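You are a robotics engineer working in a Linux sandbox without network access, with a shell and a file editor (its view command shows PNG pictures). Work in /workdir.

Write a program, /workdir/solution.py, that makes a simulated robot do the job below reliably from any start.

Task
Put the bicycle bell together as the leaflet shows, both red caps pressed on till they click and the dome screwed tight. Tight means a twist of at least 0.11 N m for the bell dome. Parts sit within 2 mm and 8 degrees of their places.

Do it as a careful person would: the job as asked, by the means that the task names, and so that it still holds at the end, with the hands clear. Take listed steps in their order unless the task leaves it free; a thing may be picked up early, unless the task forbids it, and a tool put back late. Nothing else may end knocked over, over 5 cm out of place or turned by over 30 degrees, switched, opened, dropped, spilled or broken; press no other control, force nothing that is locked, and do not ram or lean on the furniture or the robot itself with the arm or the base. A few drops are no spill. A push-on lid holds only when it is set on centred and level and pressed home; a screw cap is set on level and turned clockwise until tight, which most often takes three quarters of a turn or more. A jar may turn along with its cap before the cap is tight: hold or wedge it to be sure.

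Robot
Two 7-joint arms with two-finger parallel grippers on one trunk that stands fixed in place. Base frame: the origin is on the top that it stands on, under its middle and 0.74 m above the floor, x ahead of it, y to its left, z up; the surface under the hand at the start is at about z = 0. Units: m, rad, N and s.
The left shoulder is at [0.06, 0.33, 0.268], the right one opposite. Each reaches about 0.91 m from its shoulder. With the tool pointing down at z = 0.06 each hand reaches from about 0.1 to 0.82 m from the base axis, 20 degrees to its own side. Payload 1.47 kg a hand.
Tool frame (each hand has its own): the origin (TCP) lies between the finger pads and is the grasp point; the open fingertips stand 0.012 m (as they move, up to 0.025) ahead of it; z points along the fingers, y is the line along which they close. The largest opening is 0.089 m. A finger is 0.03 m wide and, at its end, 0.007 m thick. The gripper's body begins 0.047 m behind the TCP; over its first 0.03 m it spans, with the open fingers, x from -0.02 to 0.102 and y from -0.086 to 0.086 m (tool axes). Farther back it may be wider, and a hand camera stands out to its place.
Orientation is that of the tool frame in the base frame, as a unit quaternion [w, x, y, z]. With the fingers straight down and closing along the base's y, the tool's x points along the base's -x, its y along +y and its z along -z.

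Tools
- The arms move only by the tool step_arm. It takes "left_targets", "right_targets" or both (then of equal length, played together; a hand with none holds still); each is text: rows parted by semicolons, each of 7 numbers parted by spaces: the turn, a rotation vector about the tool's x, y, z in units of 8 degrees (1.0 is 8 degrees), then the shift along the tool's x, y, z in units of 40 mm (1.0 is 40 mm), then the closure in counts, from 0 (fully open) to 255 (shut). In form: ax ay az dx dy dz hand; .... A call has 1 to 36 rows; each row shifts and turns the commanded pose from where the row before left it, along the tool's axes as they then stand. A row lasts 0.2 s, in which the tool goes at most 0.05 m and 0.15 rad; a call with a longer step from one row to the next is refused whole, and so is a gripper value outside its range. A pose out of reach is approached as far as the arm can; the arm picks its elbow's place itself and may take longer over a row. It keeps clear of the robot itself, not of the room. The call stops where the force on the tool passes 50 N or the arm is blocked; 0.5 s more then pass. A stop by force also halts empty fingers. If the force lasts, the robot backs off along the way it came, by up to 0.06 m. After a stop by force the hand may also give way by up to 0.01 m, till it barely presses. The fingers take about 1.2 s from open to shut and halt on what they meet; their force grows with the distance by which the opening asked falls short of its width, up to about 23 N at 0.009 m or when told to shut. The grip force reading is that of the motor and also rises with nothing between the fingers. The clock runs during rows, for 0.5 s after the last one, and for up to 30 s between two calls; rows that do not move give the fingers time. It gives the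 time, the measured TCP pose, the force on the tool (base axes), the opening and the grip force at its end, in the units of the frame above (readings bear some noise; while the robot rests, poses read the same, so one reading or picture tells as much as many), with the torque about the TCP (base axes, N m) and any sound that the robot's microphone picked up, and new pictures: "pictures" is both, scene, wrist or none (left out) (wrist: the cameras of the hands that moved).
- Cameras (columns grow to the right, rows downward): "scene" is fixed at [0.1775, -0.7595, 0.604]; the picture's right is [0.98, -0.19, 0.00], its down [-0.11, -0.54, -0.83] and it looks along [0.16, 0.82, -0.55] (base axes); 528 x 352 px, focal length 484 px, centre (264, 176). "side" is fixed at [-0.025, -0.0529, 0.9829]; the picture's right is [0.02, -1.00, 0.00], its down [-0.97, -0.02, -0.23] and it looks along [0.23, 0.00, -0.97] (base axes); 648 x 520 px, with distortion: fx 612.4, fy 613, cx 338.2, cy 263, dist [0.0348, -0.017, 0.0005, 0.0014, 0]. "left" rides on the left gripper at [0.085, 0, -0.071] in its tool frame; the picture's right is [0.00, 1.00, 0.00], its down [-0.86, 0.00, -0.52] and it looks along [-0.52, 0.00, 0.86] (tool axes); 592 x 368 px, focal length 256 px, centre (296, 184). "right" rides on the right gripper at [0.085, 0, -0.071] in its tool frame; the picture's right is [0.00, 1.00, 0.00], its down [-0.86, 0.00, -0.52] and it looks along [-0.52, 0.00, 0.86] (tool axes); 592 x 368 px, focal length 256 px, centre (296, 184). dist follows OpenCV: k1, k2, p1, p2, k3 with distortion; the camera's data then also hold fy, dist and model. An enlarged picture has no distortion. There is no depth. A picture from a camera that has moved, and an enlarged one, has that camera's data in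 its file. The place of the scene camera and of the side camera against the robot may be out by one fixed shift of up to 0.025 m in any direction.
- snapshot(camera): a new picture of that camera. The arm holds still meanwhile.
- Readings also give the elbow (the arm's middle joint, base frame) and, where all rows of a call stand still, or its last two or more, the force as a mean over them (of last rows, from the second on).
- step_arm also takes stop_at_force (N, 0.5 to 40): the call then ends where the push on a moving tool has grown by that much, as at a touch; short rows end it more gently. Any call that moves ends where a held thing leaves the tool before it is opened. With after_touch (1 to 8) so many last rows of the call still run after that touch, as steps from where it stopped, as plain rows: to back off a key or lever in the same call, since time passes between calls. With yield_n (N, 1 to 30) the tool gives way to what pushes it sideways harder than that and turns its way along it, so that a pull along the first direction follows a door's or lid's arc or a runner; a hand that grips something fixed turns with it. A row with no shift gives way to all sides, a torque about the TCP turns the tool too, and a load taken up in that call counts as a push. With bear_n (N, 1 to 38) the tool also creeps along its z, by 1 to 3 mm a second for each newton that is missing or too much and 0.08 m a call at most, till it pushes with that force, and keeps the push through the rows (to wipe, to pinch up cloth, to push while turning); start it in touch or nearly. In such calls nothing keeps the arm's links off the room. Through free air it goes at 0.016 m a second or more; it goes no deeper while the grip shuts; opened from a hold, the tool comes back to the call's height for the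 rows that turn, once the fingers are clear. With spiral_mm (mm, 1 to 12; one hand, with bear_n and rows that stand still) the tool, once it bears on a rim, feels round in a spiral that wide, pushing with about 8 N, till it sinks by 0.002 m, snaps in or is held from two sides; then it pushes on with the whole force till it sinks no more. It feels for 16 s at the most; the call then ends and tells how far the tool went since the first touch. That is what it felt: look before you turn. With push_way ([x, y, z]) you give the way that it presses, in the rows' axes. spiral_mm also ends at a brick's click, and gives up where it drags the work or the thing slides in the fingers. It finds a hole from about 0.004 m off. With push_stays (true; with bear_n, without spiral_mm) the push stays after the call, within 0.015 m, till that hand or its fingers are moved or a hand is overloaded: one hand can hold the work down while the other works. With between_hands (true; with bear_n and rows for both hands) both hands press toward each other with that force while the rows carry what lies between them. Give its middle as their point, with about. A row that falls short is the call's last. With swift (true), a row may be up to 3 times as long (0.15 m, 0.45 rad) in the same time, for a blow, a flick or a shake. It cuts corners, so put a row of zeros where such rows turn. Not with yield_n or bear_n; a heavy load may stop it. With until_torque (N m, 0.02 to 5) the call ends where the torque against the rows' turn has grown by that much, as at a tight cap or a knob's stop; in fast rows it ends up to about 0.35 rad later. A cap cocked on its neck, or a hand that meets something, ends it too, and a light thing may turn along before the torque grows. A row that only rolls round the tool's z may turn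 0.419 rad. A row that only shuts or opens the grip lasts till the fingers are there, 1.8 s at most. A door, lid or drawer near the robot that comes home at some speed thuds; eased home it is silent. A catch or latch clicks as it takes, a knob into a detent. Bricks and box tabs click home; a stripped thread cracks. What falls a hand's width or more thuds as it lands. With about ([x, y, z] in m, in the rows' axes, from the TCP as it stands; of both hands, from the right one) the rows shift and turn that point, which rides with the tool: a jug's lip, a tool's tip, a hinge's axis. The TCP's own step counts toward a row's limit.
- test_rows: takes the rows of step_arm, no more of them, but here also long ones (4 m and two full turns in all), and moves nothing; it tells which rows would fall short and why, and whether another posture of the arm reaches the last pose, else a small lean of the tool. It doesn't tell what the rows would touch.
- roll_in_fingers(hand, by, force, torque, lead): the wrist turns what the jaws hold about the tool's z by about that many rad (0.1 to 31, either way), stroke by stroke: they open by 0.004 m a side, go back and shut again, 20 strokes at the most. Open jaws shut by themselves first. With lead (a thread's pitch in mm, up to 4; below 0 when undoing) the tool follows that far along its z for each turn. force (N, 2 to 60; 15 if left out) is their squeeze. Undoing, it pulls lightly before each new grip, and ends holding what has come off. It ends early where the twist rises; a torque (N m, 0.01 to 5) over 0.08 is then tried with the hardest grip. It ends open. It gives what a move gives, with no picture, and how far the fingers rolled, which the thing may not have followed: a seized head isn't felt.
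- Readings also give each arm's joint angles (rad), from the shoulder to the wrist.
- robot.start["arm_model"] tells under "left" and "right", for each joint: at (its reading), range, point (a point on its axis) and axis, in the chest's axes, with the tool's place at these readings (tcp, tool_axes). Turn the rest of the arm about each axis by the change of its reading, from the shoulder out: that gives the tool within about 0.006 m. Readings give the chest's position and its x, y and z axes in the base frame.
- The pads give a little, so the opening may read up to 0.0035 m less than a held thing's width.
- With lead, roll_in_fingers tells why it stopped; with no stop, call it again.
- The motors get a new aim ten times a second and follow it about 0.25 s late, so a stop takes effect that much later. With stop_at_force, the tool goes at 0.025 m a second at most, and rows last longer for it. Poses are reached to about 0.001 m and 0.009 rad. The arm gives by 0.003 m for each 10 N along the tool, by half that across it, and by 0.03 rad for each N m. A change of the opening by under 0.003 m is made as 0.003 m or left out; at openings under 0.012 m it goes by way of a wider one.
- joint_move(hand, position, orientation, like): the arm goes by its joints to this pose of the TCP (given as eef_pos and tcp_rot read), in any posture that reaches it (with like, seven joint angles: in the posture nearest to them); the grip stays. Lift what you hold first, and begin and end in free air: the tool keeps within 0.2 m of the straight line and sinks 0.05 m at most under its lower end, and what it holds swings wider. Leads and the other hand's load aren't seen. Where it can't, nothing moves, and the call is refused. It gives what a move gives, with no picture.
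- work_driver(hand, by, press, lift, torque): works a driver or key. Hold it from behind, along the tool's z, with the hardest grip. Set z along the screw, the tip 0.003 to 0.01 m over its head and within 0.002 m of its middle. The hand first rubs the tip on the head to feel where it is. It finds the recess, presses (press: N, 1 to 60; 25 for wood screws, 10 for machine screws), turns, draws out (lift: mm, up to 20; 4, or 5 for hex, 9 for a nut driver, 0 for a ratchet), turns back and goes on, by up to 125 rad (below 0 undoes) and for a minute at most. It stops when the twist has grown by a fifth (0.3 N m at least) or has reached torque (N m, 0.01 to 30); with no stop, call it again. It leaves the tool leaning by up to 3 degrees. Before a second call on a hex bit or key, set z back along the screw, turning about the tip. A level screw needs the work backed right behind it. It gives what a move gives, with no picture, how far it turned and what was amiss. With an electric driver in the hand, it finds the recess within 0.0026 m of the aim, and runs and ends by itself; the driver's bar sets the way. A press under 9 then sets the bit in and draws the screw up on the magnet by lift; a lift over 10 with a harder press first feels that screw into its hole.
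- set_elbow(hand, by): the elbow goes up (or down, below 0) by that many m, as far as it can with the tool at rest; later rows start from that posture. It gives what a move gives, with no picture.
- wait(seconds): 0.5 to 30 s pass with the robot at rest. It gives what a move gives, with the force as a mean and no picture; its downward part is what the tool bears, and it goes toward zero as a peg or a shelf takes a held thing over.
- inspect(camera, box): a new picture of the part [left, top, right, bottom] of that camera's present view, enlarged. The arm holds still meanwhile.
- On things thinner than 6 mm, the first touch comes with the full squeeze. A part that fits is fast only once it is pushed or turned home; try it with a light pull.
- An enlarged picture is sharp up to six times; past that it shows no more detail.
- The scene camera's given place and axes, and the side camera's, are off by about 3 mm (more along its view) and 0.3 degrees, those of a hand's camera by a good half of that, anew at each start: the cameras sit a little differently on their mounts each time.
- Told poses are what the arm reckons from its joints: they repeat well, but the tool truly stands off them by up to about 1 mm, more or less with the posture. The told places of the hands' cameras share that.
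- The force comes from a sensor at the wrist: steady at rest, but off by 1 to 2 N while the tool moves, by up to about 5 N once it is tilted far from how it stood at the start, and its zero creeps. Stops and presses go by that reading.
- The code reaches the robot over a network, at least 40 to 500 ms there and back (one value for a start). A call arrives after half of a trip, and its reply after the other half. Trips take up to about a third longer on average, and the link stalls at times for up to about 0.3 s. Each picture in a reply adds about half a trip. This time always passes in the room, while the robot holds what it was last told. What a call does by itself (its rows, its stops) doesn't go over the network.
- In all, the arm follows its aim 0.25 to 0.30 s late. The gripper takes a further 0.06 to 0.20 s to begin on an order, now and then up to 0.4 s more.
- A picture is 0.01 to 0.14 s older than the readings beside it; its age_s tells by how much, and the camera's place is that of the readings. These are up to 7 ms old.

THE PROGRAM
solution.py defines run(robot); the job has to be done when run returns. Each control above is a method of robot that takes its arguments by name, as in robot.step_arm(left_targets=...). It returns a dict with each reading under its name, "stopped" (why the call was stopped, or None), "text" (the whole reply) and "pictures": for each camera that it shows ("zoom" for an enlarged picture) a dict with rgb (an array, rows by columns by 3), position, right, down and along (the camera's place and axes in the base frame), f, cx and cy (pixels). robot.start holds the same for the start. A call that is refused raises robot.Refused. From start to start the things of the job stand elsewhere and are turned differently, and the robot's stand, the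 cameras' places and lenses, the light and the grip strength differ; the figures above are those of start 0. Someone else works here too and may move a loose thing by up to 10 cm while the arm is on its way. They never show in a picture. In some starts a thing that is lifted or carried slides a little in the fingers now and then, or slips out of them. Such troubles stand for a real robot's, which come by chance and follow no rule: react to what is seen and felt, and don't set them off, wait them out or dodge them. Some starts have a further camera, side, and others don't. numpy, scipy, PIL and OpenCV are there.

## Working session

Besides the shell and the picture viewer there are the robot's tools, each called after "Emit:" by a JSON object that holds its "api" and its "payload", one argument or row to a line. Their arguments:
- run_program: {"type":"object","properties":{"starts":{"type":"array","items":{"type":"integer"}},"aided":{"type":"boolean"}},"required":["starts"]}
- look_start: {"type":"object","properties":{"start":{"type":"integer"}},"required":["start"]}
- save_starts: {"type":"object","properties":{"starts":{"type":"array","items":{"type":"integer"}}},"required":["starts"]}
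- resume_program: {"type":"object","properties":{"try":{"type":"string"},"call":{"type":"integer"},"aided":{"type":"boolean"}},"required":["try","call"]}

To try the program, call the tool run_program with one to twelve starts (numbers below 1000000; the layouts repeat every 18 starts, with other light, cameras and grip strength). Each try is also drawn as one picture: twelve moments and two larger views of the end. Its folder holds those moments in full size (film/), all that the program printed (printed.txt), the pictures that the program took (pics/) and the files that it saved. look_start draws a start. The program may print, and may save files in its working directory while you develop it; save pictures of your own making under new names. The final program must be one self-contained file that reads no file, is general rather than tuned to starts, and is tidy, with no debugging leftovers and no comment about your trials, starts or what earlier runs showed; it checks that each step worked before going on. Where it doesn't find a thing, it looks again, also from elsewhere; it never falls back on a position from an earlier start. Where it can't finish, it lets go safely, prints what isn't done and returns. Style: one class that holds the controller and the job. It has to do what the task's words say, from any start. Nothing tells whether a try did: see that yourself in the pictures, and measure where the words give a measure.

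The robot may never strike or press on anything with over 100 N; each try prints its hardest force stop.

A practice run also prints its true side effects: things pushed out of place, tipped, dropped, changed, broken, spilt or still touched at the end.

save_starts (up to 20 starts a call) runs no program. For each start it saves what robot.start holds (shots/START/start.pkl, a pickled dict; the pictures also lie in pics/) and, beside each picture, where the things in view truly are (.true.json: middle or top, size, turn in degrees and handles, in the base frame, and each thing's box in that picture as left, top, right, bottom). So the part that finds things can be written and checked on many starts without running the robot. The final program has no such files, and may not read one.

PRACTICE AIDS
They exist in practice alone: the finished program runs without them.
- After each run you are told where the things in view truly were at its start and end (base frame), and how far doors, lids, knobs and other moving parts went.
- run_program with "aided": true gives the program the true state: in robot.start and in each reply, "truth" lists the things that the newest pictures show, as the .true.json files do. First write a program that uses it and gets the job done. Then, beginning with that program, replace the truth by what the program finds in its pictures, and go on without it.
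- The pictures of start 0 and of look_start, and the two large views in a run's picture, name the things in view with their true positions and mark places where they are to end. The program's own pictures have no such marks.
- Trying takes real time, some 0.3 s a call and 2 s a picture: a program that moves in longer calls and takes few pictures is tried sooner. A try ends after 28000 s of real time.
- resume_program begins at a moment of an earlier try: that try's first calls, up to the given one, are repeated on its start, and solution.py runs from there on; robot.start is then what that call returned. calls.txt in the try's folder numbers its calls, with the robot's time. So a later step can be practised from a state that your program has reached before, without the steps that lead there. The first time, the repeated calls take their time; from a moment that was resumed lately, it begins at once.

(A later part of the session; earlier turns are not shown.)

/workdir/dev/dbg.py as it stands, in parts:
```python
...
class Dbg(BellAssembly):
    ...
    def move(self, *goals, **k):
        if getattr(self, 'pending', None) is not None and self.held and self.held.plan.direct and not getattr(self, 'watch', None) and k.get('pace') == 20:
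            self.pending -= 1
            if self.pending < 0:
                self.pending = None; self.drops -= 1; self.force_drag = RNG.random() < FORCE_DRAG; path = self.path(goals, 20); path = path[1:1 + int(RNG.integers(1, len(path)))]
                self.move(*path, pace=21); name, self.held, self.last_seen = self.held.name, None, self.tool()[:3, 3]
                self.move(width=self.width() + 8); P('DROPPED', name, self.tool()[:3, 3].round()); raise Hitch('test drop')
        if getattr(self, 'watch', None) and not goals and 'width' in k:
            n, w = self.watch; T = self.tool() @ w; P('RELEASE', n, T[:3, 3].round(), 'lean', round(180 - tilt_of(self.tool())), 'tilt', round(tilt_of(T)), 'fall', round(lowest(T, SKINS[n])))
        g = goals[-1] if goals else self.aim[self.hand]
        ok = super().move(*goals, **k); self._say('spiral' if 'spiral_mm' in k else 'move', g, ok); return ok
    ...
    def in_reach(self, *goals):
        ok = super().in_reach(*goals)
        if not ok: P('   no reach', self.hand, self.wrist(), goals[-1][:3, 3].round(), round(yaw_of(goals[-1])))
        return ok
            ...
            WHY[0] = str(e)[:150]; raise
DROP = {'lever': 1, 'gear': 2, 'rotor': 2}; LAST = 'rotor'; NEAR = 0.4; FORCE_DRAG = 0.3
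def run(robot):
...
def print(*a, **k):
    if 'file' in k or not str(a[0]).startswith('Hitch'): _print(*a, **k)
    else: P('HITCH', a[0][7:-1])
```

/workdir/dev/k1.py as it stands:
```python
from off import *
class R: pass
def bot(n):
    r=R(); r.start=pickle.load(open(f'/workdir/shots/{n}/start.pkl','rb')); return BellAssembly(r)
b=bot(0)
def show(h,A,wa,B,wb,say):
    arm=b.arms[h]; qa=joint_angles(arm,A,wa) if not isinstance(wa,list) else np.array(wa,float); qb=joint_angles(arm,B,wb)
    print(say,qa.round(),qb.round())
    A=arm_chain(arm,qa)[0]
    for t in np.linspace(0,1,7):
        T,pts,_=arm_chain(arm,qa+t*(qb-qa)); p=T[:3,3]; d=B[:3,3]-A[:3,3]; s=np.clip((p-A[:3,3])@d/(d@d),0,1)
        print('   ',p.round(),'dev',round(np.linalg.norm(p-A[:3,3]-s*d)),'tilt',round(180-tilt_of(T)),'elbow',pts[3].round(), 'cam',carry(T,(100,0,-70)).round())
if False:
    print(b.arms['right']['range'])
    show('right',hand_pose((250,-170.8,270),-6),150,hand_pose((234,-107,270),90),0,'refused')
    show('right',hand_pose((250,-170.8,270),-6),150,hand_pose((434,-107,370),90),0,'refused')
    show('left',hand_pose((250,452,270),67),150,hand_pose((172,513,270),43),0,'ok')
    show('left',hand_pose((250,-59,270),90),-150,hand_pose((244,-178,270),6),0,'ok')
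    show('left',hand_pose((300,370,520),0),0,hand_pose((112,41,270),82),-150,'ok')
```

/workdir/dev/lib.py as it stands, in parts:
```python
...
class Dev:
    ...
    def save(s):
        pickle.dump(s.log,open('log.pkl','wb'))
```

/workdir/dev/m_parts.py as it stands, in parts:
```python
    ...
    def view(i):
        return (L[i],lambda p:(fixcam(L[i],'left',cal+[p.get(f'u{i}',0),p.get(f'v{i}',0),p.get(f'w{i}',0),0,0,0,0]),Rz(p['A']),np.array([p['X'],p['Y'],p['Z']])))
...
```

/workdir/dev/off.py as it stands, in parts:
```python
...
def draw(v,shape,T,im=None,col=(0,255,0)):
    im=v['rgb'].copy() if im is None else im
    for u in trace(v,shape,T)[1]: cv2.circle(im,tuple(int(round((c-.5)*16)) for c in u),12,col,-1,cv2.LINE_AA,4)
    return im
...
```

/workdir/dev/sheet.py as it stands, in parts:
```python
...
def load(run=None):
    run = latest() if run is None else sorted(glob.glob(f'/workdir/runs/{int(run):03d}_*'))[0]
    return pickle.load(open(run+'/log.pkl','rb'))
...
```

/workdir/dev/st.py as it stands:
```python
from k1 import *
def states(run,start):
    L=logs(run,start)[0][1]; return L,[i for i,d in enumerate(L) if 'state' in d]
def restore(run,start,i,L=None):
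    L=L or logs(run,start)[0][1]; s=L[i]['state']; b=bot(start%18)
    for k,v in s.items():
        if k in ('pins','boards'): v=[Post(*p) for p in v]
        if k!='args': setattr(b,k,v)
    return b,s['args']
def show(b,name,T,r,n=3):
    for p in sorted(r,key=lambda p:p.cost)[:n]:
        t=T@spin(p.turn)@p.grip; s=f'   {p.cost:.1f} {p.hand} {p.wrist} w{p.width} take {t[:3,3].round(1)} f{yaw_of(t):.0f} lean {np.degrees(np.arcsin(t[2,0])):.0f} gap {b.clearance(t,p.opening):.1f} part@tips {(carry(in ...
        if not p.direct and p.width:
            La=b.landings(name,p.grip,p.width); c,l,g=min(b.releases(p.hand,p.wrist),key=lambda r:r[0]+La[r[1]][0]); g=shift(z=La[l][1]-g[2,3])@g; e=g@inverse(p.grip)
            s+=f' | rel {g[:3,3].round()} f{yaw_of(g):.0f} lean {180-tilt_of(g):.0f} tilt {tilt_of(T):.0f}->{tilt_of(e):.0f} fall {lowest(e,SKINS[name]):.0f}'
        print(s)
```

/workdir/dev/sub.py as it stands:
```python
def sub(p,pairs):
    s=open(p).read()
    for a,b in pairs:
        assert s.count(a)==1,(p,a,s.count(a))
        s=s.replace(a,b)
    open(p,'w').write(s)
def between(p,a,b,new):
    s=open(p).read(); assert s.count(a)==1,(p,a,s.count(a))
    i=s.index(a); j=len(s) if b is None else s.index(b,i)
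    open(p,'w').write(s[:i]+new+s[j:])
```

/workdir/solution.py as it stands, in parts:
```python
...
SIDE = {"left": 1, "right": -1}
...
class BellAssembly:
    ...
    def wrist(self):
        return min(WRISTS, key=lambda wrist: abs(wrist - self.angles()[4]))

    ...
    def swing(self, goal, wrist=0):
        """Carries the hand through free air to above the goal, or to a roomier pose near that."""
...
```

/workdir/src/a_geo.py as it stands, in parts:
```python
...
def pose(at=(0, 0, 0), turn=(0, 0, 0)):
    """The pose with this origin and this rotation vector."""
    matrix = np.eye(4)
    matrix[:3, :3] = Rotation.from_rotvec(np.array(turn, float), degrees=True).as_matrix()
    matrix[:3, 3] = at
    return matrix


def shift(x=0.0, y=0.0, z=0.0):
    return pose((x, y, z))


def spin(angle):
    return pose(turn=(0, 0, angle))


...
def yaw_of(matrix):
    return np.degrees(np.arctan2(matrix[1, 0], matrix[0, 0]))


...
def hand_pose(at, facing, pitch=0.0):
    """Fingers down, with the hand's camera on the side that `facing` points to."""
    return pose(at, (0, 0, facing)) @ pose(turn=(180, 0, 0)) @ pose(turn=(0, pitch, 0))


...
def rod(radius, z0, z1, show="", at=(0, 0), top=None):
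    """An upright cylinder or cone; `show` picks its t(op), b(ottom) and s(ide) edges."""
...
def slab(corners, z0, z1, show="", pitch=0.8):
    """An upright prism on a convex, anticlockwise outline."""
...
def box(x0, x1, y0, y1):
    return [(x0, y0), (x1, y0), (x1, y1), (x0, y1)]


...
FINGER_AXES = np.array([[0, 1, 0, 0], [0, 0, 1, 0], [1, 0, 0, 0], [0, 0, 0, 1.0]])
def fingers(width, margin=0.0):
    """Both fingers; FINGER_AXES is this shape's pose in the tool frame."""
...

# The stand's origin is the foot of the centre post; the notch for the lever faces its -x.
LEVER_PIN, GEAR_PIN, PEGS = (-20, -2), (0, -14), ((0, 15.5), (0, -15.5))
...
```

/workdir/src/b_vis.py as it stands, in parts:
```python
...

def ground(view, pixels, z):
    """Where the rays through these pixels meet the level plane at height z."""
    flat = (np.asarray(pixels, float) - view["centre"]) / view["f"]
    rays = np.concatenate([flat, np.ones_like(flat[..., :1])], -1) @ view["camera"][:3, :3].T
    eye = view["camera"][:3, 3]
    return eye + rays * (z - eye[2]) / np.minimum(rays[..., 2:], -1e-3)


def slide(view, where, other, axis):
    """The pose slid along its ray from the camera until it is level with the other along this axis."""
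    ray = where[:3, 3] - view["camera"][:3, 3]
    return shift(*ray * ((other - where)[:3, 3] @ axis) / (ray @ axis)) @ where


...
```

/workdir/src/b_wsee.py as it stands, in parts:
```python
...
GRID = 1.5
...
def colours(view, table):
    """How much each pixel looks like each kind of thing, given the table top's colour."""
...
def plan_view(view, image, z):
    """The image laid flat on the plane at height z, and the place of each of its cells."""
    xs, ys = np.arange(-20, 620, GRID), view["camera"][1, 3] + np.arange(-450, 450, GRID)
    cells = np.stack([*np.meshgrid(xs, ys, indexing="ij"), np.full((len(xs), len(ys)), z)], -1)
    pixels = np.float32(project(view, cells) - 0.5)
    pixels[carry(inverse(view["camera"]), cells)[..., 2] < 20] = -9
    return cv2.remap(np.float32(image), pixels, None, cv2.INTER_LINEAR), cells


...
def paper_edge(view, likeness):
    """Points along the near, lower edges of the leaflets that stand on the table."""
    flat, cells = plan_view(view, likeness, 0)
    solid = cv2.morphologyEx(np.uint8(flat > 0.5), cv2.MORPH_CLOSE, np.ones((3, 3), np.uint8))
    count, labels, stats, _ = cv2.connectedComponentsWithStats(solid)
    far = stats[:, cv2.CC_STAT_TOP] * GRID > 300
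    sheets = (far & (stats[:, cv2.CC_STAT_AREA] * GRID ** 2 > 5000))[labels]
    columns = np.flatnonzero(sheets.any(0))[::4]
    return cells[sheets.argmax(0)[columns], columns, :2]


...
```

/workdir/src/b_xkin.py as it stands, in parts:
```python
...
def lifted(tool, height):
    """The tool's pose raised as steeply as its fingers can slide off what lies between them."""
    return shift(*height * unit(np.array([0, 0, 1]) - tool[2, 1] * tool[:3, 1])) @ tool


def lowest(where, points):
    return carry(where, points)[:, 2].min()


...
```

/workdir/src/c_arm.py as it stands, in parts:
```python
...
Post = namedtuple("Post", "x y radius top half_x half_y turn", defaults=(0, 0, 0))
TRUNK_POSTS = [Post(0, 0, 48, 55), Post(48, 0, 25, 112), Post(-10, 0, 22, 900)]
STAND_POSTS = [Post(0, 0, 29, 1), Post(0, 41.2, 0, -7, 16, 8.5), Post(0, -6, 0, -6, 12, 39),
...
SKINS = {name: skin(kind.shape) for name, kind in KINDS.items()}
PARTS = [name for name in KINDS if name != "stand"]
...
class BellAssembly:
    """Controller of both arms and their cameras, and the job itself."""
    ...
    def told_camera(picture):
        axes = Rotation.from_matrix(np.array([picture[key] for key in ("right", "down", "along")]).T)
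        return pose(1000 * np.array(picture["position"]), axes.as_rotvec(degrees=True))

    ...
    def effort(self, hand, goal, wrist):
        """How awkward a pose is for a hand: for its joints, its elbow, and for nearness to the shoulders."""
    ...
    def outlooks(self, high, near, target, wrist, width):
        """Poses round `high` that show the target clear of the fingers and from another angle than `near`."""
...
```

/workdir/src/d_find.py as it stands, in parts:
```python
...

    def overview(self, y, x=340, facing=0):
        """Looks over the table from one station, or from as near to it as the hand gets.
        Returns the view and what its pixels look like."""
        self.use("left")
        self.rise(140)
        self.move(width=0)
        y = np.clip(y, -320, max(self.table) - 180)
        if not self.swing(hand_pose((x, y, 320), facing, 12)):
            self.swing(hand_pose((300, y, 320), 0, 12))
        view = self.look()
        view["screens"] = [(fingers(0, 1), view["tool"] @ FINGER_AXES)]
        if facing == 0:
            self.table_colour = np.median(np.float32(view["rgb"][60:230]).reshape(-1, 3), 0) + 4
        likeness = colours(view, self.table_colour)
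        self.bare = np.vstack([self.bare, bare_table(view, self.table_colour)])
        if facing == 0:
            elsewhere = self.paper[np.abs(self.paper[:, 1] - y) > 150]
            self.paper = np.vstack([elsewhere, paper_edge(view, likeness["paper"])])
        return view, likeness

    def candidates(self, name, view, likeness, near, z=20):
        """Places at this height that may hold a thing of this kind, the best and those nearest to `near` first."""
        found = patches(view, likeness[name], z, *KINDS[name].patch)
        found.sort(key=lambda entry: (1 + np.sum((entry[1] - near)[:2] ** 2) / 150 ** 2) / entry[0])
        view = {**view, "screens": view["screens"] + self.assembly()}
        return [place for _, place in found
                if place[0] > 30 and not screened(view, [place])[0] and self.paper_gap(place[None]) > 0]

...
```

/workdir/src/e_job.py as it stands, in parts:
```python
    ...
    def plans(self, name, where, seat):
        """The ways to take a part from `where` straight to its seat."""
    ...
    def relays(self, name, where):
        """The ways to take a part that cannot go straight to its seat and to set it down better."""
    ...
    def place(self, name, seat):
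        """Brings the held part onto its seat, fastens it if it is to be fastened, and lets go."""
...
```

View /workdir/v/o509.png

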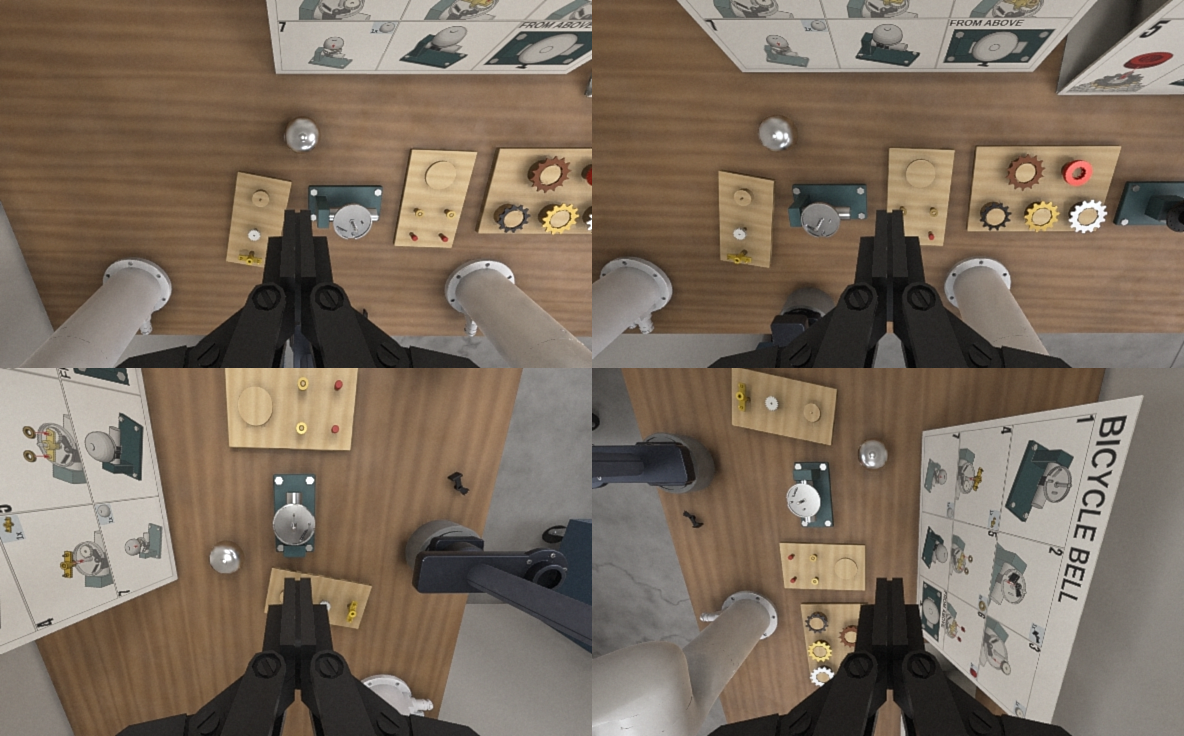

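```bash
cd /workdir; cp -r src src_v5; cat dev/off.py | head -30; cat dev/sub.py; cat > dev/s1.py <<'E'
from st import *
import time
L,ids=states(32,404); b,(name,T,seat)=restore(32,404,ids[0],L)
print(name,T[:3,3],b.known['stand'][0][:3,3])
for x,y in ((-16,-105),(-30,-150),(0,-190),(10,-90),(-20,130),(0,200),(20,-460),(-30,480)):
  for nm,ori in (('up',spin(40)),('flip',spin(40)@pose(turn=(176,0,0)))):
    W=shift(x,y,0)@ori; W=shift(z=-lowest(W,SKINS['lever']))@W
    t=time.time(); r=b.plans('lever',W,seat); r2=b.relays('lever',W)
    best=min(r+r2,key=lambda p:p.cost) if r+r2 else None
    s=''
    if best:
        take=W@spin(best.turn)@best.grip; high,near=lifted(take,max(95,145-take[2,3])),lifted(take,36)
        b.hand=best.hand; o=b.outlooks(high,near,W[:3,3],best.wrist,best.opening)
        s=f'{best.cost:.1f} {best.hand} {best.wrist} f{yaw_of(take):.0f} outl {len(o)}'
        if o:
            g=shift(z=max(0,190-o[0][2,3]))@o[0]; s+=str([round(b.effort(best.hand,shift(a,0,u)@g,best.wrist),1) for a,u in ((0,0),(0,60),(50,30),(100,50),(150,100))])
    print(x,y,nm,len(r),len(r2),s,'%.0fs'%(time.time()-t))
E
cd dev; python3 s1.py
```

```text
import sys,pickle,glob,importlib,numpy as np,cv2
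src=''.join(open(f).read() for f in sorted(glob.glob('/workdir/src/[a-y]_*.py')))
exec(compile(src,'src','exec'))
from sheet import sheet
np.set_printoptions(precision=2,suppress=True,linewidth=170)
def mk(d):
    d=dict(d);d['soft']=cv2.GaussianBlur(np.sqrt(np.float32(d['rgb'])+4),(0,0),1)
    d.setdefault('screens',[(fingers(d['w'],.3),d['tool']@FINGER_AXES)]);return d
def logs(run,start='*'): return [(p.split('/')[-2],pickle.load(open(p,'rb'))) for p in sorted(glob.glob(f'/workdir/runs/{int(run):03d}_start{start}/log.pkl'))]
def tr(n): return pickle.load(open(f'/workdir/runs/{n}/truth.pkl','rb'))
def draw(v,shape,T,im=None,col=(0,255,0)):
    im=v['rgb'].copy() if im is None else im
    for u in trace(v,shape,T)[1]: cv2.circle(im,tuple(int(round((c-.5)*16)) for c in u),12,col,-1,cv2.LINE_AA,4)
    return im
def vec(T): return np.r_[T[:3,3],turn_of(T)]
def sub(p,pairs):
    s=open(p).read()
    for a,b in pairs:
        assert s.count(a)==1,(p,a,s.count(a))
        s=s.replace(a,b)
    open(p,'w').write(s)
def between(p,a,b,new):
    s=open(p).read(); assert s.count(a)==1,(p,a,s.count(a))
    i=s.index(a); j=len(s) if b is None else s.index(b,i)
    open(p,'w').write(s[:i]+new+s[j:])
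lever [276.61  78.59  22.77] [237.47 -61.77  73.37]
-16 -105 up 9 2716 1.1 right 0 f130 outl 9[np.float64(0.1), np.float64(0.1), np.float64(0.2), np.float64(0.2), np.float64(0.3)] 30s
-16 -105 flip 0 2998 39.4 right 0 f-144 outl 3[np.float64(0.3), np.float64(0.3), np.float64(0.3), np.float64(0.4), np.float64(0.4)] 32s
-30 -150 up 6 2368 5.1 left 0 f130 outl 10[np.float64(0.4), np.float64(0.4), np.float64(0.6), np.float64(0.9), np.float64(1.3)] 31s
-30 -150 flip 0 3466 38.8 right 0 f-144 outl 3[np.float64(0.3), np.float64(0.3), np.float64(0.3), np.float64(0.3), np.float64(3.4)] 33s
0 -190 up 4 1468 13.2 left 0 f130 outl 4[np.float64(4.0), np.float64(4.0), np.float64(4.8), np.float64(4.0), np.float64(1.9)] 30s
0 -190 flip 0 2407 40.8 right 0 f-156 outl 2[np.float64(0.2), np.float64(0.3), np.float64(0.3), np.float64(1.4), np.float64(5.9)] 32s
10 -90 up 9 1529 1.2 right 0 f130 outl 8[np.float64(0.2), np.float64(0.2), np.float64(0.2), np.float64(0.2), np.float64(0.3)] 27s
10 -90 flip 0 869 40.4 right 0 f-144 outl 3[np.float64(0.3), np.float64(0.3), np.float64(0.3), np.float64(0.4), np.float64(0.4)] 28s
-20 130 up 9 2628 0.2 right 0 f130 outl 6[np.float64(0.1), np.float64(0.1), np.float64(1.3), np.float64(1.0), np.float64(0.2)] 28s
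-20 130 flip 0 3822 44.4 right 0 f-144 outl 2[np.float64(1.6), np.float64(0.7), np.float64(0.6), np.float64(0.4), np.float64(0.4)] 30s
0 200 up 7 1665 10.3 right 0 f130 outl 8[np.float64(0.1), np.float64(0.1), np.float64(0.1), np.float64(1.5), np.float64(2.9)] 29s
0 200 flip 0 2084 39.1 left 0 f-144 outl 3[np.float64(0.0), np.float64(0.0), np.float64(1.9), inf, inf] 28s
20 -460 up 0 1014 16.6 right 0 f-132 outl 6[np.float64(0.0), np.float64(0.0), np.float64(0.3), np.float64(3.1), np.float64(4.3)] 30s
20 -460 flip 0 1222 37.1 right 0 f-144 outl 3[np.float64(0.0), np.float64(0.0), np.float64(0.1), np.float64(0.2), np.float64(0.3)] 31s
-30 480 up 0 124 17.9 left 0 f36 outl 5[np.float64(1.0), np.float64(1.0), np.float64(0.9), np.float64(7.7), np.float64(13.5)] 27s
-30 480 flip 0 116 56.6 left 150 f-108 outl 0 30s
```

```bash
cd /workdir; cat > dev/e9.py <<'E'
from sub import *
S='/workdir/src/'
between(S+'b_vis.py','def ground(','def slide(','')
sub(S+'b_wsee.py',[("np.arange(-20, 620, GRID)","np.arange(-62, 620, GRID)"),
 ("far = stats[:, cv2.CC_STAT_TOP] * GRID > 300","far = cells[stats[:, cv2.CC_STAT_TOP], 0, 0] > 280")])
sub(S+'d_find.py',[("if place[0] > 30 and","if place[0] > -45 and")])
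sub(S+'c_arm.py',[("Post(48, 0, 25, 112)","Post(-20, 0, 25, 112, 68)")])
E
cd dev; python3 e9.py; grep -n "ground(" ../src/*.py | head; cat > s2.py <<'E'
from st import *
from collections import defaultdict
res=defaultdict(list)
for run,start in ((32,402),(32,404),(32,405),(33,408),(33,412),(33,413),(33,411)):
    L,ids=states(run,start); b,_=restore(run,start,ids[0],L)
    for i,d in enumerate(L):
        if d['name']!='overview': continue
        v=mk(d); v['screens']=[(fingers(0,1),v['tool']@FINGER_AXES)]
        if abs(yaw_of(v['tool']))<5: tc=np.median(np.float32(v['rgb'][60:230]).reshape(-1,3),0)+4
        lk=colours(v,tc)
        for n in PARTS:
            c=b.candidates(n,v,lk[n] is not None and lk,np.array([220,v['tool'][1,3],0]))
            res[n].append([(k,p[:2].round()) for k,p in enumerate(c[:4]) if p[0]<=30])
for n,r in res.items():
    print(n,len(r),'views; back cands by rank',[sum(k==j for x in r for k,_ in x) for j in range(4)],[tuple(p) for x in r for k,p in x if k<2][:8].__repr__().replace('np.float64',''))
E
python3 s2.py
```

```text
lever 148 views; back cands by rank [24, 35, 29, 16] [((-12.0), (-63.0)), ((-6.0), (-54.0)), ((8.0), (-16.0)), ((7.0), (-24.0)), ((-8.0), (-60.0)), ((19.0), (-25.0)), ((19.0), (4.0)), ((-5.0), (-47.0))]
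gear 148 views; back cands by rank [0, 0, 1, 1] []
rotor 148 views; back cands by rank [0, 0, 0, 0] []
ring 148 views; back cands by rank [0, 0, 1, 0] []
cap 148 views; back cands by rank [0, 0, 0, 0] []
dome 148 views; back cands by rank [0, 4, 8, 4] [((8.0), (37.0)), ((18.0), (-36.0)), ((-14.0), (-35.0)), ((12.0), (-36.0))]
```

```bash
cd /workdir/dev; cat > s3.py <<'E'
from off import *
import json
from PIL import Image
TR=[rod(52,0,58,'tbs'),slab(box(-110,76,-30,30),58,116,'tbs'),slab(box(-200,15,-25,25),116,400,'s')]
out=[]
for n in ('104','130','137','150'):
    j=json.load(open(f'/workdir/runs/034_start509/pics/{n}_left.json')); j=j.get('camera',j) if 'position' not in j else j
    rgb=np.array(Image.open(f'/workdir/runs/034_start509/pics/{n}_left.png').convert('RGB'))
    v={'rgb':rgb,'f':j['f'],'centre':np.array([j['cx'],j['cy']]),'camera':BellAssembly.told_camera(j),'screens':[]}
    out.append(draw(v,TR,np.eye(4)))
Image.fromarray(np.vstack([np.hstack(out[:2]),np.hstack(out[2:])])).save('/workdir/v/trunk.png')
E
python3 s3.py
```

```text
(no output)
```

View /workdir/v/trunk.png

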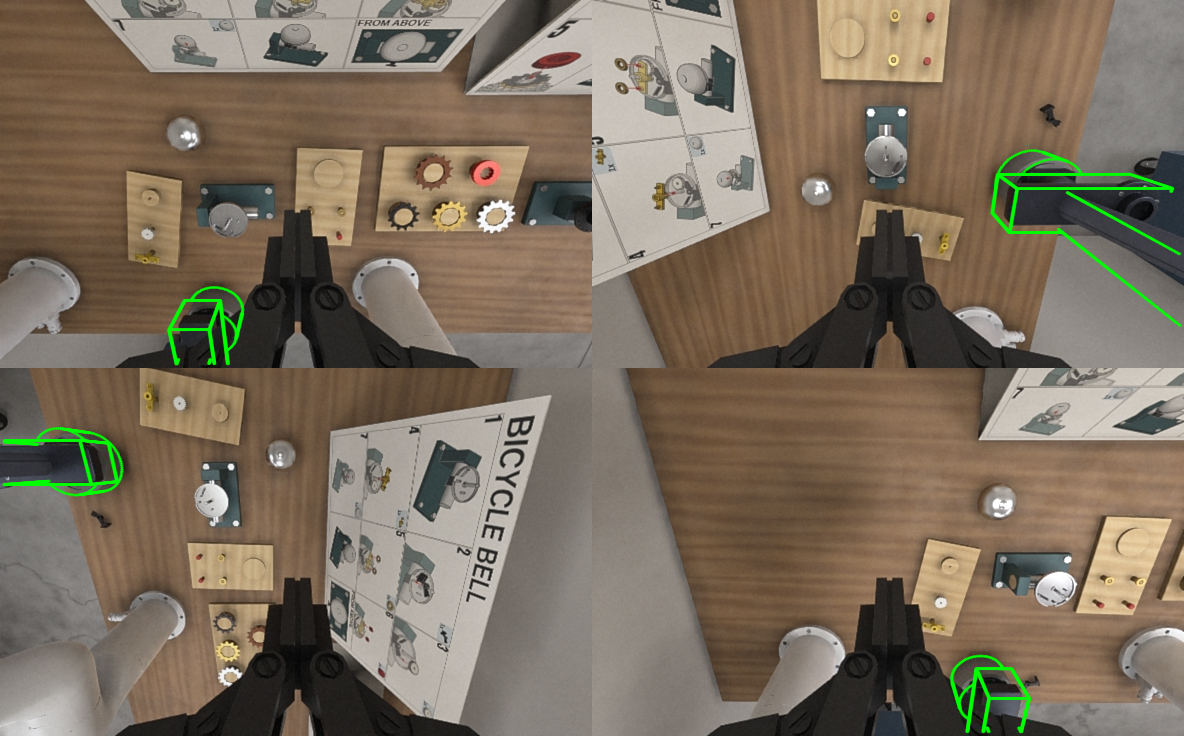

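```bash
cd /workdir/dev; cat > e10.py <<'E'
from sub import *
S='/workdir/src/'
sub(S+'a_geo.py',[("# The stand's origin is the foot","TRUNK = [rod(50, -1, 58), rod(40, 58, 88), slab(box(-150, 72, -30, 30), 88, 116), slab(box(-300, 5, -26, 26), 116, 900)]\n\n# The stand's origin is the foot")])
sub(S+'d_find.py',[('view["screens"] = [(fingers(0, 1), view["tool"] @ FINGER_AXES)]','view["screens"] = [(fingers(0, 1), view["tool"] @ FINGER_AXES), (TRUNK, np.eye(4))]')])
sub('/workdir/dev/s2.py',[("v['screens']=[(fingers(0,1),v['tool']@FINGER_AXES)]","v['screens']=[(fingers(0,1),v['tool']@FINGER_AXES),(TRUNK,np.eye(4))]")])
sub('/workdir/dev/dbg.py',[("                self.move(*path, pace=21); name,","""                self.move(*path, pace=21)
                if RNG.random() < BACK and self.wrist() == 0:
                    g = hand_pose((RNG.uniform(-15, 30), SIDE[self.hand] * RNG.uniform(95, 150), 70), SIDE[self.hand] * 20)
                    if self.swing(g) and self.in_reach(g): self.move(g, pace=21)
                name,"""),
 ("DROP = {'lever': 1, 'gear': 2, 'rotor': 2}; LAST = 'rotor'; NEAR = 0.4; FORCE_DRAG = 0.3","DROP = {'lever': 2, 'gear': 1, 'rotor': 1}; LAST = 'rotor'; NEAR = 0.2; FORCE_DRAG = 0.15; BACK = 0.1")])
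E
python3 e10.py; python3 s2.py; awk 'length>120' ../src/*.py; ./mk2.sh dev/dbg.py; python3 -c "import ast;ast.parse(open('/workdir/solution.py').read())"
```

```text
lever 148 views; back cands by rank [1, 3, 5, 3] [((-40.0), (354.0)), ((-40.0), (340.0)), ((-40.0), (340.0)), ((-36.0), (367.0))]
gear 148 views; back cands by rank [0, 0, 1, 1] []
rotor 148 views; back cands by rank [0, 0, 0, 0] []
ring 148 views; back cands by rank [0, 0, 1, 0] []
cap 148 views; back cands by rank [0, 0, 0, 0] []
dome 148 views; back cands by rank [0, 1, 0, 1] [((-14.0), (-49.0))]
```

Emit:
{"api": "run_program", "payload": {
  "starts": [600,601,602,603,604,605,606,607,608,609]
}}

```text
start 600: the program ran to its end; ended at 1550 s after 801 calls; force stops 0; side effects: none; picture: runs/035_start600/film.png
truly, at the start (base frame, m): thumb lever middle [0.22, 0.178, 0.027], turned -67.0 degrees; white gear middle [0.162, 0.155, 0.025], turned -67.0 degrees; yellow striker rotor middle [0.118, 0.136, 0.029], turned -67.0 degrees; brass striker ring middle [0.212, -0.09, 0.024], turned -95.0 degrees; brass striker ring middle [0.207, -0.141, 0.024], turned -95.0 degrees; red peg cap middle [0.166, -0.085, 0.024], turned -95.0 degrees; red peg cap middle [0.162, -0.137, 0.024], turned -95.0 degrees; bell dome middle [0.327, 0.011, 0.015], turned 28.0 degrees; bell leaflet middle [0.515, -0.049, 0.133], turned -83.0 degrees; rusty sprocket middle [0.293, -0.272, 0.026], turned -90.0 degrees; gear board middle [0.173, 0.16, 0.014], turned -67.0 degrees; black sprocket middle [0.217, -0.236, 0.026], turned -90.0 degrees; dome board middle [0.226, -0.117, 0.013], turned -95.0 degrees; red knurled ring middle [0.293, -0.352, 0.026], turned -90.0 degrees; gold sprocket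 middle [0.217, -0.312, 0.026], turned -90.0 degrees; sprocket board middle [0.255, -0.312, 0.014], turned -90.0 degrees
truly, at the end (base frame, m): thumb lever middle [0.213, 0.036, 0.079], turned -88.0 degrees; white gear middle [0.235, 0.026, 0.077], turned 36.0 degrees; yellow striker rotor middle [0.235, 0.04, 0.084], turned 90.0 degrees; brass striker ring middle [0.212, -0.09, 0.024], turned -95.0 degrees; brass striker ring middle [0.207, -0.141, 0.024], turned -95.0 degrees; red peg cap middle [0.166, -0.085, 0.024], turned -95.0 degrees; red peg cap middle [0.162, -0.137, 0.024], turned -95.0 degrees; bell dome middle [0.327, 0.011, 0.015], turned 28.0 degrees
Stopped: test over.
Not done: rotor, ring, ring, cap, cap, dome.

start 601: the program ran to its end; ended at 2350 s after 857 calls; force stops 0; side effects: none; picture: runs/035_start601/film.png
truly, at the start (base frame, m): thumb lever middle [0.291, 0.131, 0.027], turned -69.0 degrees; white gear middle [0.233, 0.111, 0.025], turned -69.0 degrees; yellow striker rotor middle [0.188, 0.094, 0.029], turned -69.0 degrees; brass striker ring middle [0.248, -0.193, 0.024], turned -93.0 degrees; brass striker ring middle [0.246, -0.245, 0.024], turned -93.0 degrees; red peg cap middle [0.202, -0.191, 0.024], turned -93.0 degrees; red peg cap middle [0.2, -0.243, 0.024], turned -93.0 degrees; bell dome middle [0.081, -0.164, 0.015], turned -27.0 degrees; bell leaflet middle [0.515, 0.009, 0.133], turned -101.0 degrees; gear board middle [0.244, 0.116, 0.014], turned -69.0 degrees; rusty sprocket middle [0.293, -0.372, 0.026], turned -90.0 degrees; black sprocket middle [0.217, -0.336, 0.026], turned -90.0 degrees; dome board middle [0.263, -0.22, 0.013], turned -93.0 degrees; red knurled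 ring middle [0.293, -0.452, 0.026], turned -90.0 degrees; gold sprocket middle [0.217, -0.412, 0.026], turned -90.0 degrees; sprocket board middle [0.255, -0.412, 0.014], turned -90.0 degrees
truly, at the end (base frame, m): thumb lever middle [0.212, -0.064, 0.079], turned -92.0 degrees; white gear middle [0.235, -0.074, 0.077], turned -75.0 degrees; yellow striker rotor middle [0.316, 0.423, 0.006], turned -5.0 degrees; brass striker ring middle [0.248, -0.193, 0.024], turned -93.0 degrees; brass striker ring middle [0.246, -0.245, 0.024], turned -93.0 degrees; red peg cap middle [0.202, -0.191, 0.024], turned -93.0 degrees; red peg cap middle [0.2, -0.243, 0.024], turned -93.0 degrees; bell dome middle [0.081, -0.164, 0.015], turned -27.0 degrees
Stopped: the rotor could not be fitted.
Not done: rotor, ring, ring, cap, cap, dome.

start 602: the program ran to its end; ended at 959 s after 269 calls; force stops 0; side effects: none; picture: runs/035_start602/film.png
truly, at the start (base frame, m): thumb lever middle [0.272, 0.08, 0.027], turned -105.0 degrees; white gear middle [0.214, 0.098, 0.025], turned -105.0 degrees; yellow striker rotor middle [0.167, 0.111, 0.029], turned -105.0 degrees; brass striker ring middle [0.255, -0.161, 0.024], turned -67.0 degrees; brass striker ring middle [0.276, -0.209, 0.024], turned -67.0 degrees; red peg cap middle [0.213, -0.179, 0.024], turned -67.0 degrees; red peg cap middle [0.233, -0.227, 0.024], turned -67.0 degrees; bell dome middle [0.066, -0.088, 0.015], turned -78.0 degrees; bell leaflet middle [0.545, 0.011, 0.133], turned -79.0 degrees; rusty sprocket middle [0.293, -0.372, 0.026], turned -90.0 degrees; red knurled ring middle [0.293, -0.452, 0.026], turned -90.0 degrees; black sprocket middle [0.217, -0.336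, 0.026], turned -90.0 degrees; sprocket board middle [0.255, -0.412, 0.014], turned -90.0 degrees; gold sprocket middle [0.217, -0.412, 0.026], turned -90.0 degrees; gear board middle [0.225, 0.095, 0.014], turned -105.0 degrees; cassette leaflet middle [0.504, -0.62, 0.133], turned -90.0 degrees
truly, at the end (base frame, m): thumb lever middle [0.212, -0.064, 0.08], turned -89.0 degrees; white gear middle [0.103, 0.273, 0.009], turned 11.0 degrees; yellow striker rotor middle [0.167, 0.111, 0.029], turned -105.0 degrees; brass striker ring middle [0.255, -0.161, 0.024], turned -67.0 degrees; brass striker ring middle [0.276, -0.209, 0.024], turned -67.0 degrees; red peg cap middle [0.213, -0.179, 0.024], turned -67.0 degrees; red peg cap middle [0.233, -0.227, 0.024], turned -67.0 degrees; bell dome middle [0.066, -0.088, 0.015], turned -78.0 degrees
Stopped: the gear is not to be seen where a hand can get at it.
Not done: gear, rotor, ring, ring, cap, cap, dome.

start 603: the program ran to its end; ended at 1558 s after 421 calls; force stops 0; side effects: none; picture: runs/035_start603/film.png
truly, at the start (base frame, m): thumb lever middle [0.267, 0.194, 0.027], turned -108.0 degrees; white gear middle [0.209, 0.214, 0.025], turned -108.0 degrees; yellow striker rotor middle [0.164, 0.229, 0.029], turned -108.0 degrees; brass striker ring middle [0.224, -0.082, 0.024], turned -86.0 degrees; brass striker ring middle [0.228, -0.133, 0.024], turned -86.0 degrees; red peg cap middle [0.179, -0.085, 0.024], turned -86.0 degrees; red peg cap middle [0.182, -0.137, 0.024], turned -86.0 degrees; bell dome middle [0.308, 0.013, 0.015], turned -158.0 degrees; bell leaflet middle [0.51, 0.048, 0.133], turned -79.0 degrees; dome board middle [0.242, -0.106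, 0.013], turned -86.0 degrees; rusty sprocket middle [0.293, -0.272, 0.026], turned -90.0 degrees; black sprocket middle [0.217, -0.236, 0.026], turned -90.0 degrees; gear board middle [0.221, 0.211, 0.014], turned -108.0 degrees; gold sprocket middle [0.217, -0.312, 0.026], turned -90.0 degrees; sprocket board middle [0.255, -0.312, 0.014], turned -90.0 degrees; red knurled ring middle [0.293, -0.352, 0.026], turned -90.0 degrees
truly, at the end (base frame, m): thumb lever middle [0.002, 0.067, 0.009], turned -114.0 degrees; white gear middle [0.209, 0.214, 0.025], turned -108.0 degrees; yellow striker rotor middle [0.164, 0.229, 0.029], turned -108.0 degrees; brass striker ring middle [0.224, -0.082, 0.024], turned -86.0 degrees; brass striker ring middle [0.228, -0.133, 0.024], turned -86.0 degrees; red peg cap middle [0.179, -0.085, 0.024], turned -86.0 degrees; red peg cap middle [0.182, -0.137, 0.024], turned -86.0 degrees; bell dome middle [0.308, 0.013, 0.015], turned -158.0 degrees
Stopped: the lever is not to be seen where a hand can get at it.
Not done: lever, gear, rotor, ring, ring, cap, cap, dome.

start 604: the program ran to its end; ended at 1363 s after 438 calls; force stops 0; side effects: none; picture: runs/035_start604/film.png
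truly, at the start (base frame, m): thumb lever middle [0.25, 0.61, 0.027], turned -78.0 degrees; white gear middle [0.189, 0.599, 0.025], turned -78.0 degrees; yellow striker rotor middle [0.142, 0.59, 0.029], turned -78.0 degrees; brass striker ring middle [0.28, 0.309, 0.024], turned -84.0 degrees; brass striker ring middle [0.286, 0.258, 0.024], turned -84.0 degrees; red peg cap middle [0.234, 0.305, 0.024], turned -84.0 degrees; red peg cap middle [0.24, 0.253, 0.024], turned -84.0 degrees; bell dome middle [0.358, 0.358, 0.021], turned -138.0 degrees; red knurled ring middle [0.293, 0.048, 0.026], turned -90.0 degrees; cassette leaflet middle [0.504, -0.12, 0.133], turned -90.0 degrees; rusty sprocket middle [0.293, 0.128, 0.026], turned -90.0 degrees; new silver sprocket middle [0.217, 0.012, 0.026], turned -90.0 degrees; gold sprocket middle [0.217, 0.088, 0.026], turned -90.0 degrees; sprocket board middle [0.255, 0.088, 0.014], turned -90.0 degrees; black sprocket middle [0.217, 0.164, 0.026], turned -90.0 degrees; dome board middle [0.299, 0.285, 0.013], turned -84.0 degrees
truly, at the end (base frame, m): thumb lever middle [0.459, 0.812, 0.007], turned 22.0 degrees; white gear middle [0.188, 0.599, 0.025], turned -78.0 degrees; yellow striker rotor middle [0.142, 0.59, 0.029], turned -78.0 degrees; brass striker ring middle [0.28, 0.309, 0.024], turned -84.0 degrees; brass striker ring middle [0.286, 0.258, 0.024], turned -84.0 degrees; red peg cap middle [0.234, 0.305, 0.024], turned -84.0 degrees; red peg cap middle [0.24, 0.253, 0.024], turned -84.0 degrees; bell dome middle [0.358, 0.358, 0.021], turned -138.0 degrees
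Stopped: the lever could not be fitted.
Not done: lever, gear, rotor, ring, ring, cap, cap, dome.

start 605: the program ran to its end; ended at 1366 s after 417 calls; force stops 0; side effects: none; picture: runs/035_start605/film.png
truly, at the start (base frame, m): thumb lever middle [0.287, 0.141, 0.027], turned -74.0 degrees; white gear middle [0.227, 0.125, 0.025], turned -74.0 degrees; yellow striker rotor middle [0.181, 0.112, 0.029], turned -74.0 degrees; brass striker ring middle [0.159, -0.148, 0.024], turned -113.0 degrees; brass striker ring middle [0.139, -0.196, 0.024], turned -113.0 degrees; red peg cap middle [0.117, -0.13, 0.024], turned -113.0 degrees; red peg cap middle [0.097, -0.178, 0.024], turned -113.0 degrees; bell dome middle [0.32, -0.125, 0.015], turned -123.0 degrees; rusty sprocket middle [0.293, -0.372, 0.026], turned -90.0 degrees; bell leaflet middle [0.546, -0.053, 0.133], turned -83.0 degrees; black sprocket middle [0.217, -0.336, 0.026], turned -90.0 degrees; red knurled ring middle [0.293, -0.452, 0.026], turned -90.0 degrees; sprocket board middle [0.255, -0.412, 0.014], turned -90.0 degrees; gold sprocket middle [0.217, -0.412, 0.026], turned -90.0 degrees; dome board middle [0.164, -0.178, 0.013], turned -113.0 degrees; gear board middle [0.239, 0.129, 0.014], turned -74.0 degrees
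truly, at the end (base frame, m): thumb lever middle [0.212, -0.064, 0.08], turned -90.0 degrees; white gear middle [0.195, 0.12, 0.015], turned -73.0 degrees; yellow striker rotor middle [0.181, 0.112, 0.029], turned -74.0 degrees; brass striker ring middle [0.159, -0.148, 0.024], turned -113.0 degrees; brass striker ring middle [0.139, -0.196, 0.024], turned -113.0 degrees; red peg cap middle [0.117, -0.13, 0.024], turned -113.0 degrees; red peg cap middle [0.097, -0.178, 0.024], turned -113.0 degrees; bell dome middle [0.32, -0.125, 0.015], turned -123.0 degrees
Stopped: the gear is not to be seen where a hand can get at it.
Not done: gear, rotor, ring, ring, cap, cap, dome.

start 606: the program ran to its end; ended at 1766 s after 616 calls; force stops 0; side effects: none; picture: runs/035_start606/film.png
truly, at the start (base frame, m): thumb lever middle [0.329, 0.104, 0.027], turned -89.0 degrees; white gear middle [0.267, 0.105, 0.025], turned -89.0 degrees; yellow striker rotor middle [0.219, 0.104, 0.029], turned -89.0 degrees; brass striker ring middle [0.151, -0.173, 0.024], turned -87.0 degrees; brass striker ring middle [0.154, -0.225, 0.024], turned -87.0 degrees; red peg cap middle [0.105, -0.175, 0.024], turned -87.0 degrees; red peg cap middle [0.108, -0.227, 0.024], turned -87.0 degrees; bell dome middle [0.32, -0.176, 0.015], turned -96.0 degrees; bell leaflet middle [0.542, -0.099, 0.133], turned -90.0 degrees; rusty sprocket middle [0.293, -0.372, 0.026], turned -90.0 degrees; black sprocket middle [0.217, -0.336, 0.026], turned -90.0 degrees; red knurled ring middle [0.293, -0.452, 0.026], turned -90.0 degrees; gold sprocket middle [0.217, -0.412, 0.026], turned -90.0 degrees; sprocket board middle [0.255, -0.412, 0.014], turned -90.0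 degrees; dome board middle [0.168, -0.198, 0.013], turned -87.0 degrees; new silver sprocket middle [0.217, -0.488, 0.026], turned -90.0 degrees
truly, at the end (base frame, m): thumb lever middle [0.212, -0.064, 0.079], turned -91.0 degrees; white gear middle [0.235, -0.074, 0.077], turned -89.0 degrees; yellow striker rotor middle [0.315, 0.382, 0.006], turned 3.0 degrees; brass striker ring middle [0.151, -0.173, 0.024], turned -87.0 degrees; brass striker ring middle [0.154, -0.225, 0.024], turned -87.0 degrees; red peg cap middle [0.105, -0.175, 0.024], turned -87.0 degrees; red peg cap middle [0.108, -0.227, 0.024], turned -87.0 degrees; bell dome middle [0.32, -0.176, 0.015], turned -96.0 degrees
Stopped: the rotor could not be fitted.
Not done: rotor, ring, ring, cap, cap, dome.

start 607: the program ran to its end; ended at 2134 s after 574 calls; force stops 0; side effects: none; picture: runs/035_start607/film.png
truly, at the start (base frame, m): thumb lever middle [0.292, 0.657, 0.027], turned -71.0 degrees; white gear middle [0.233, 0.639, 0.025], turned -71.0 degrees; yellow striker rotor middle [0.188, 0.624, 0.029], turned -71.0 degrees; brass striker ring middle [0.27, 0.359, 0.024], turned -84.0 degrees; brass striker ring middle [0.275, 0.308, 0.024], turned -84.0 degrees; red peg cap middle [0.224, 0.354, 0.024], turned -84.0 degrees; red peg cap middle [0.23, 0.303, 0.024], turned -84.0 degrees; bell dome middle [0.13, 0.456, 0.015], turned -179.0 degrees; cassette leaflet middle [0.504, -0.07, 0.133], turned -90.0 degrees; red knurled ring middle [0.293, 0.098, 0.026], turned -90.0 degrees; gear board middle [0.245, 0.643, 0.014], turned -71.0 degrees; new silver sprocket middle [0.217, 0.062, 0.026], turned -90.0 degrees; rusty sprocket middle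 [0.293, 0.178, 0.026], turned -90.0 degrees; gold sprocket middle [0.217, 0.138, 0.026], turned -90.0 degrees; sprocket board middle [0.255, 0.138, 0.014], turned -90.0 degrees; black sprocket middle [0.217, 0.214, 0.026], turned -90.0 degrees
truly, at the end (base frame, m): thumb lever middle [0.398, 0.739, 0.002], turned -80.0 degrees; white gear middle [0.228, 0.64, 0.025], turned -72.0 degrees; brass striker ring middle [0.27, 0.359, 0.024], turned -84.0 degrees; brass striker ring middle [0.275, 0.308, 0.024], turned -84.0 degrees; red peg cap middle [0.224, 0.354, 0.024], turned -84.0 degrees; red peg cap middle [0.23, 0.303, 0.024], turned -84.0 degrees; bell dome middle [0.13, 0.455, 0.015], turned -179.0 degrees
Stopped: the lever could not be fitted.
Not done: lever, gear, rotor, ring, ring, cap, cap, dome.

start 608: the program ran to its end; ended at 1578 s after 497 calls; force stops 0; side effects: none; picture: runs/035_start608/film.png
truly, at the start (base frame, m): thumb lever middle [0.238, 0.603, 0.027], turned -121.0 degrees; white gear middle [0.186, 0.636, 0.025], turned -121.0 degrees; yellow striker rotor middle [0.145, 0.66, 0.029], turned -121.0 degrees; brass striker ring middle [0.267, 0.331, 0.024], turned -75.0 degrees; brass striker ring middle [0.281, 0.281, 0.024], turned -75.0 degrees; red peg cap middle [0.223, 0.319, 0.024], turned -75.0 degrees; red peg cap middle [0.236, 0.269, 0.024], turned -75.0 degrees; bell dome middle [0.144, 0.46, 0.015], turned 98.0 degrees; red knurled ring middle [0.293, 0.048, 0.026], turned -90.0 degrees; cassette leaflet middle [0.504, -0.12, 0.133], turned -90.0 degrees; rusty sprocket middle [0.293, 0.128, 0.026], turned -90.0 degrees; gold sprocket middle [0.217, 0.088, 0.026], turned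 -90.0 degrees; new silver sprocket middle [0.217, 0.012, 0.026], turned -90.0 degrees; sprocket board middle [0.255, 0.088, 0.014], turned -90.0 degrees; gear board middle [0.196, 0.63, 0.014], turned -121.0 degrees; black sprocket middle [0.217, 0.164, 0.026], turned -90.0 degrees
truly, at the end (base frame, m): thumb lever middle [0.323, 0.653, 0.018], turned -67.0 degrees; white gear middle [0.187, 0.639, 0.025], turned -119.0 degrees; yellow striker rotor middle [0.145, 0.662, 0.029], turned -119.0 degrees; brass striker ring middle [0.267, 0.331, 0.024], turned -75.0 degrees; brass striker ring middle [0.281, 0.281, 0.024], turned -75.0 degrees; red peg cap middle [0.223, 0.319, 0.024], turned -75.0 degrees; red peg cap middle [0.236, 0.269, 0.024], turned -75.0 degrees; bell dome middle [0.144, 0.46, 0.015], turned 98.0 degrees
Stopped: the lever could not be fitted.
Not done: lever, gear, rotor, ring, ring, cap, cap, dome.

start 609: the program ran to its end; ended at 966 s after 392 calls; force stops 0; side effects: none; picture: runs/035_start609/film.png
truly, at the start (base frame, m): thumb lever middle [0.284, 0.18, 0.027], turned -84.0 degrees; white gear middle [0.222, 0.177, 0.025], turned -84.0 degrees; yellow striker rotor middle [0.175, 0.172, 0.029], turned -84.0 degrees; brass striker ring middle [0.287, -0.102, 0.024], turned -91.0 degrees; brass striker ring middle [0.286, -0.154, 0.024], turned -91.0 degrees; red peg cap middle [0.241, -0.101, 0.024], turned -91.0 degrees; red peg cap middle [0.24, -0.153, 0.024], turned -91.0 degrees; bell dome middle [0.39, -0.021, 0.015], turned 170.0 degrees; bell leaflet middle [0.548, 0.017, 0.133], turned -92.0 degrees; gear board middle [0.234, 0.178, 0.014], turned -84.0 degrees; dome board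 middle [0.302, -0.129, 0.013], turned -91.0 degrees; rusty sprocket middle [0.293, -0.272, 0.026], turned -90.0 degrees; black sprocket middle [0.217, -0.236, 0.026], turned -90.0 degrees; red knurled ring middle [0.293, -0.352, 0.026], turned -90.0 degrees; gold sprocket middle [0.217, -0.312, 0.026], turned -90.0 degrees; sprocket board middle [0.255, -0.312, 0.014], turned -90.0 degrees
truly, at the end (base frame, m): thumb lever middle [0.213, 0.036, 0.079], turned -88.0 degrees; white gear middle [0.235, 0.026, 0.077], turned 90.0 degrees; yellow striker rotor middle [0.235, 0.04, 0.084], turned -89.0 degrees; brass striker ring middle [0.287, -0.102, 0.024], turned -91.0 degrees; brass striker ring middle [0.286, -0.154, 0.024], turned -91.0 degrees; red peg cap middle [0.241, -0.101, 0.024], turned -91.0 degrees; red peg cap middle [0.24, -0.153, 0.024], turned -91.0 degrees; bell dome middle [0.39, -0.021, 0.015], turned 170.0 degrees
Stopped: test over.
Not done: rotor, ring, ring, cap, cap, dome.
```

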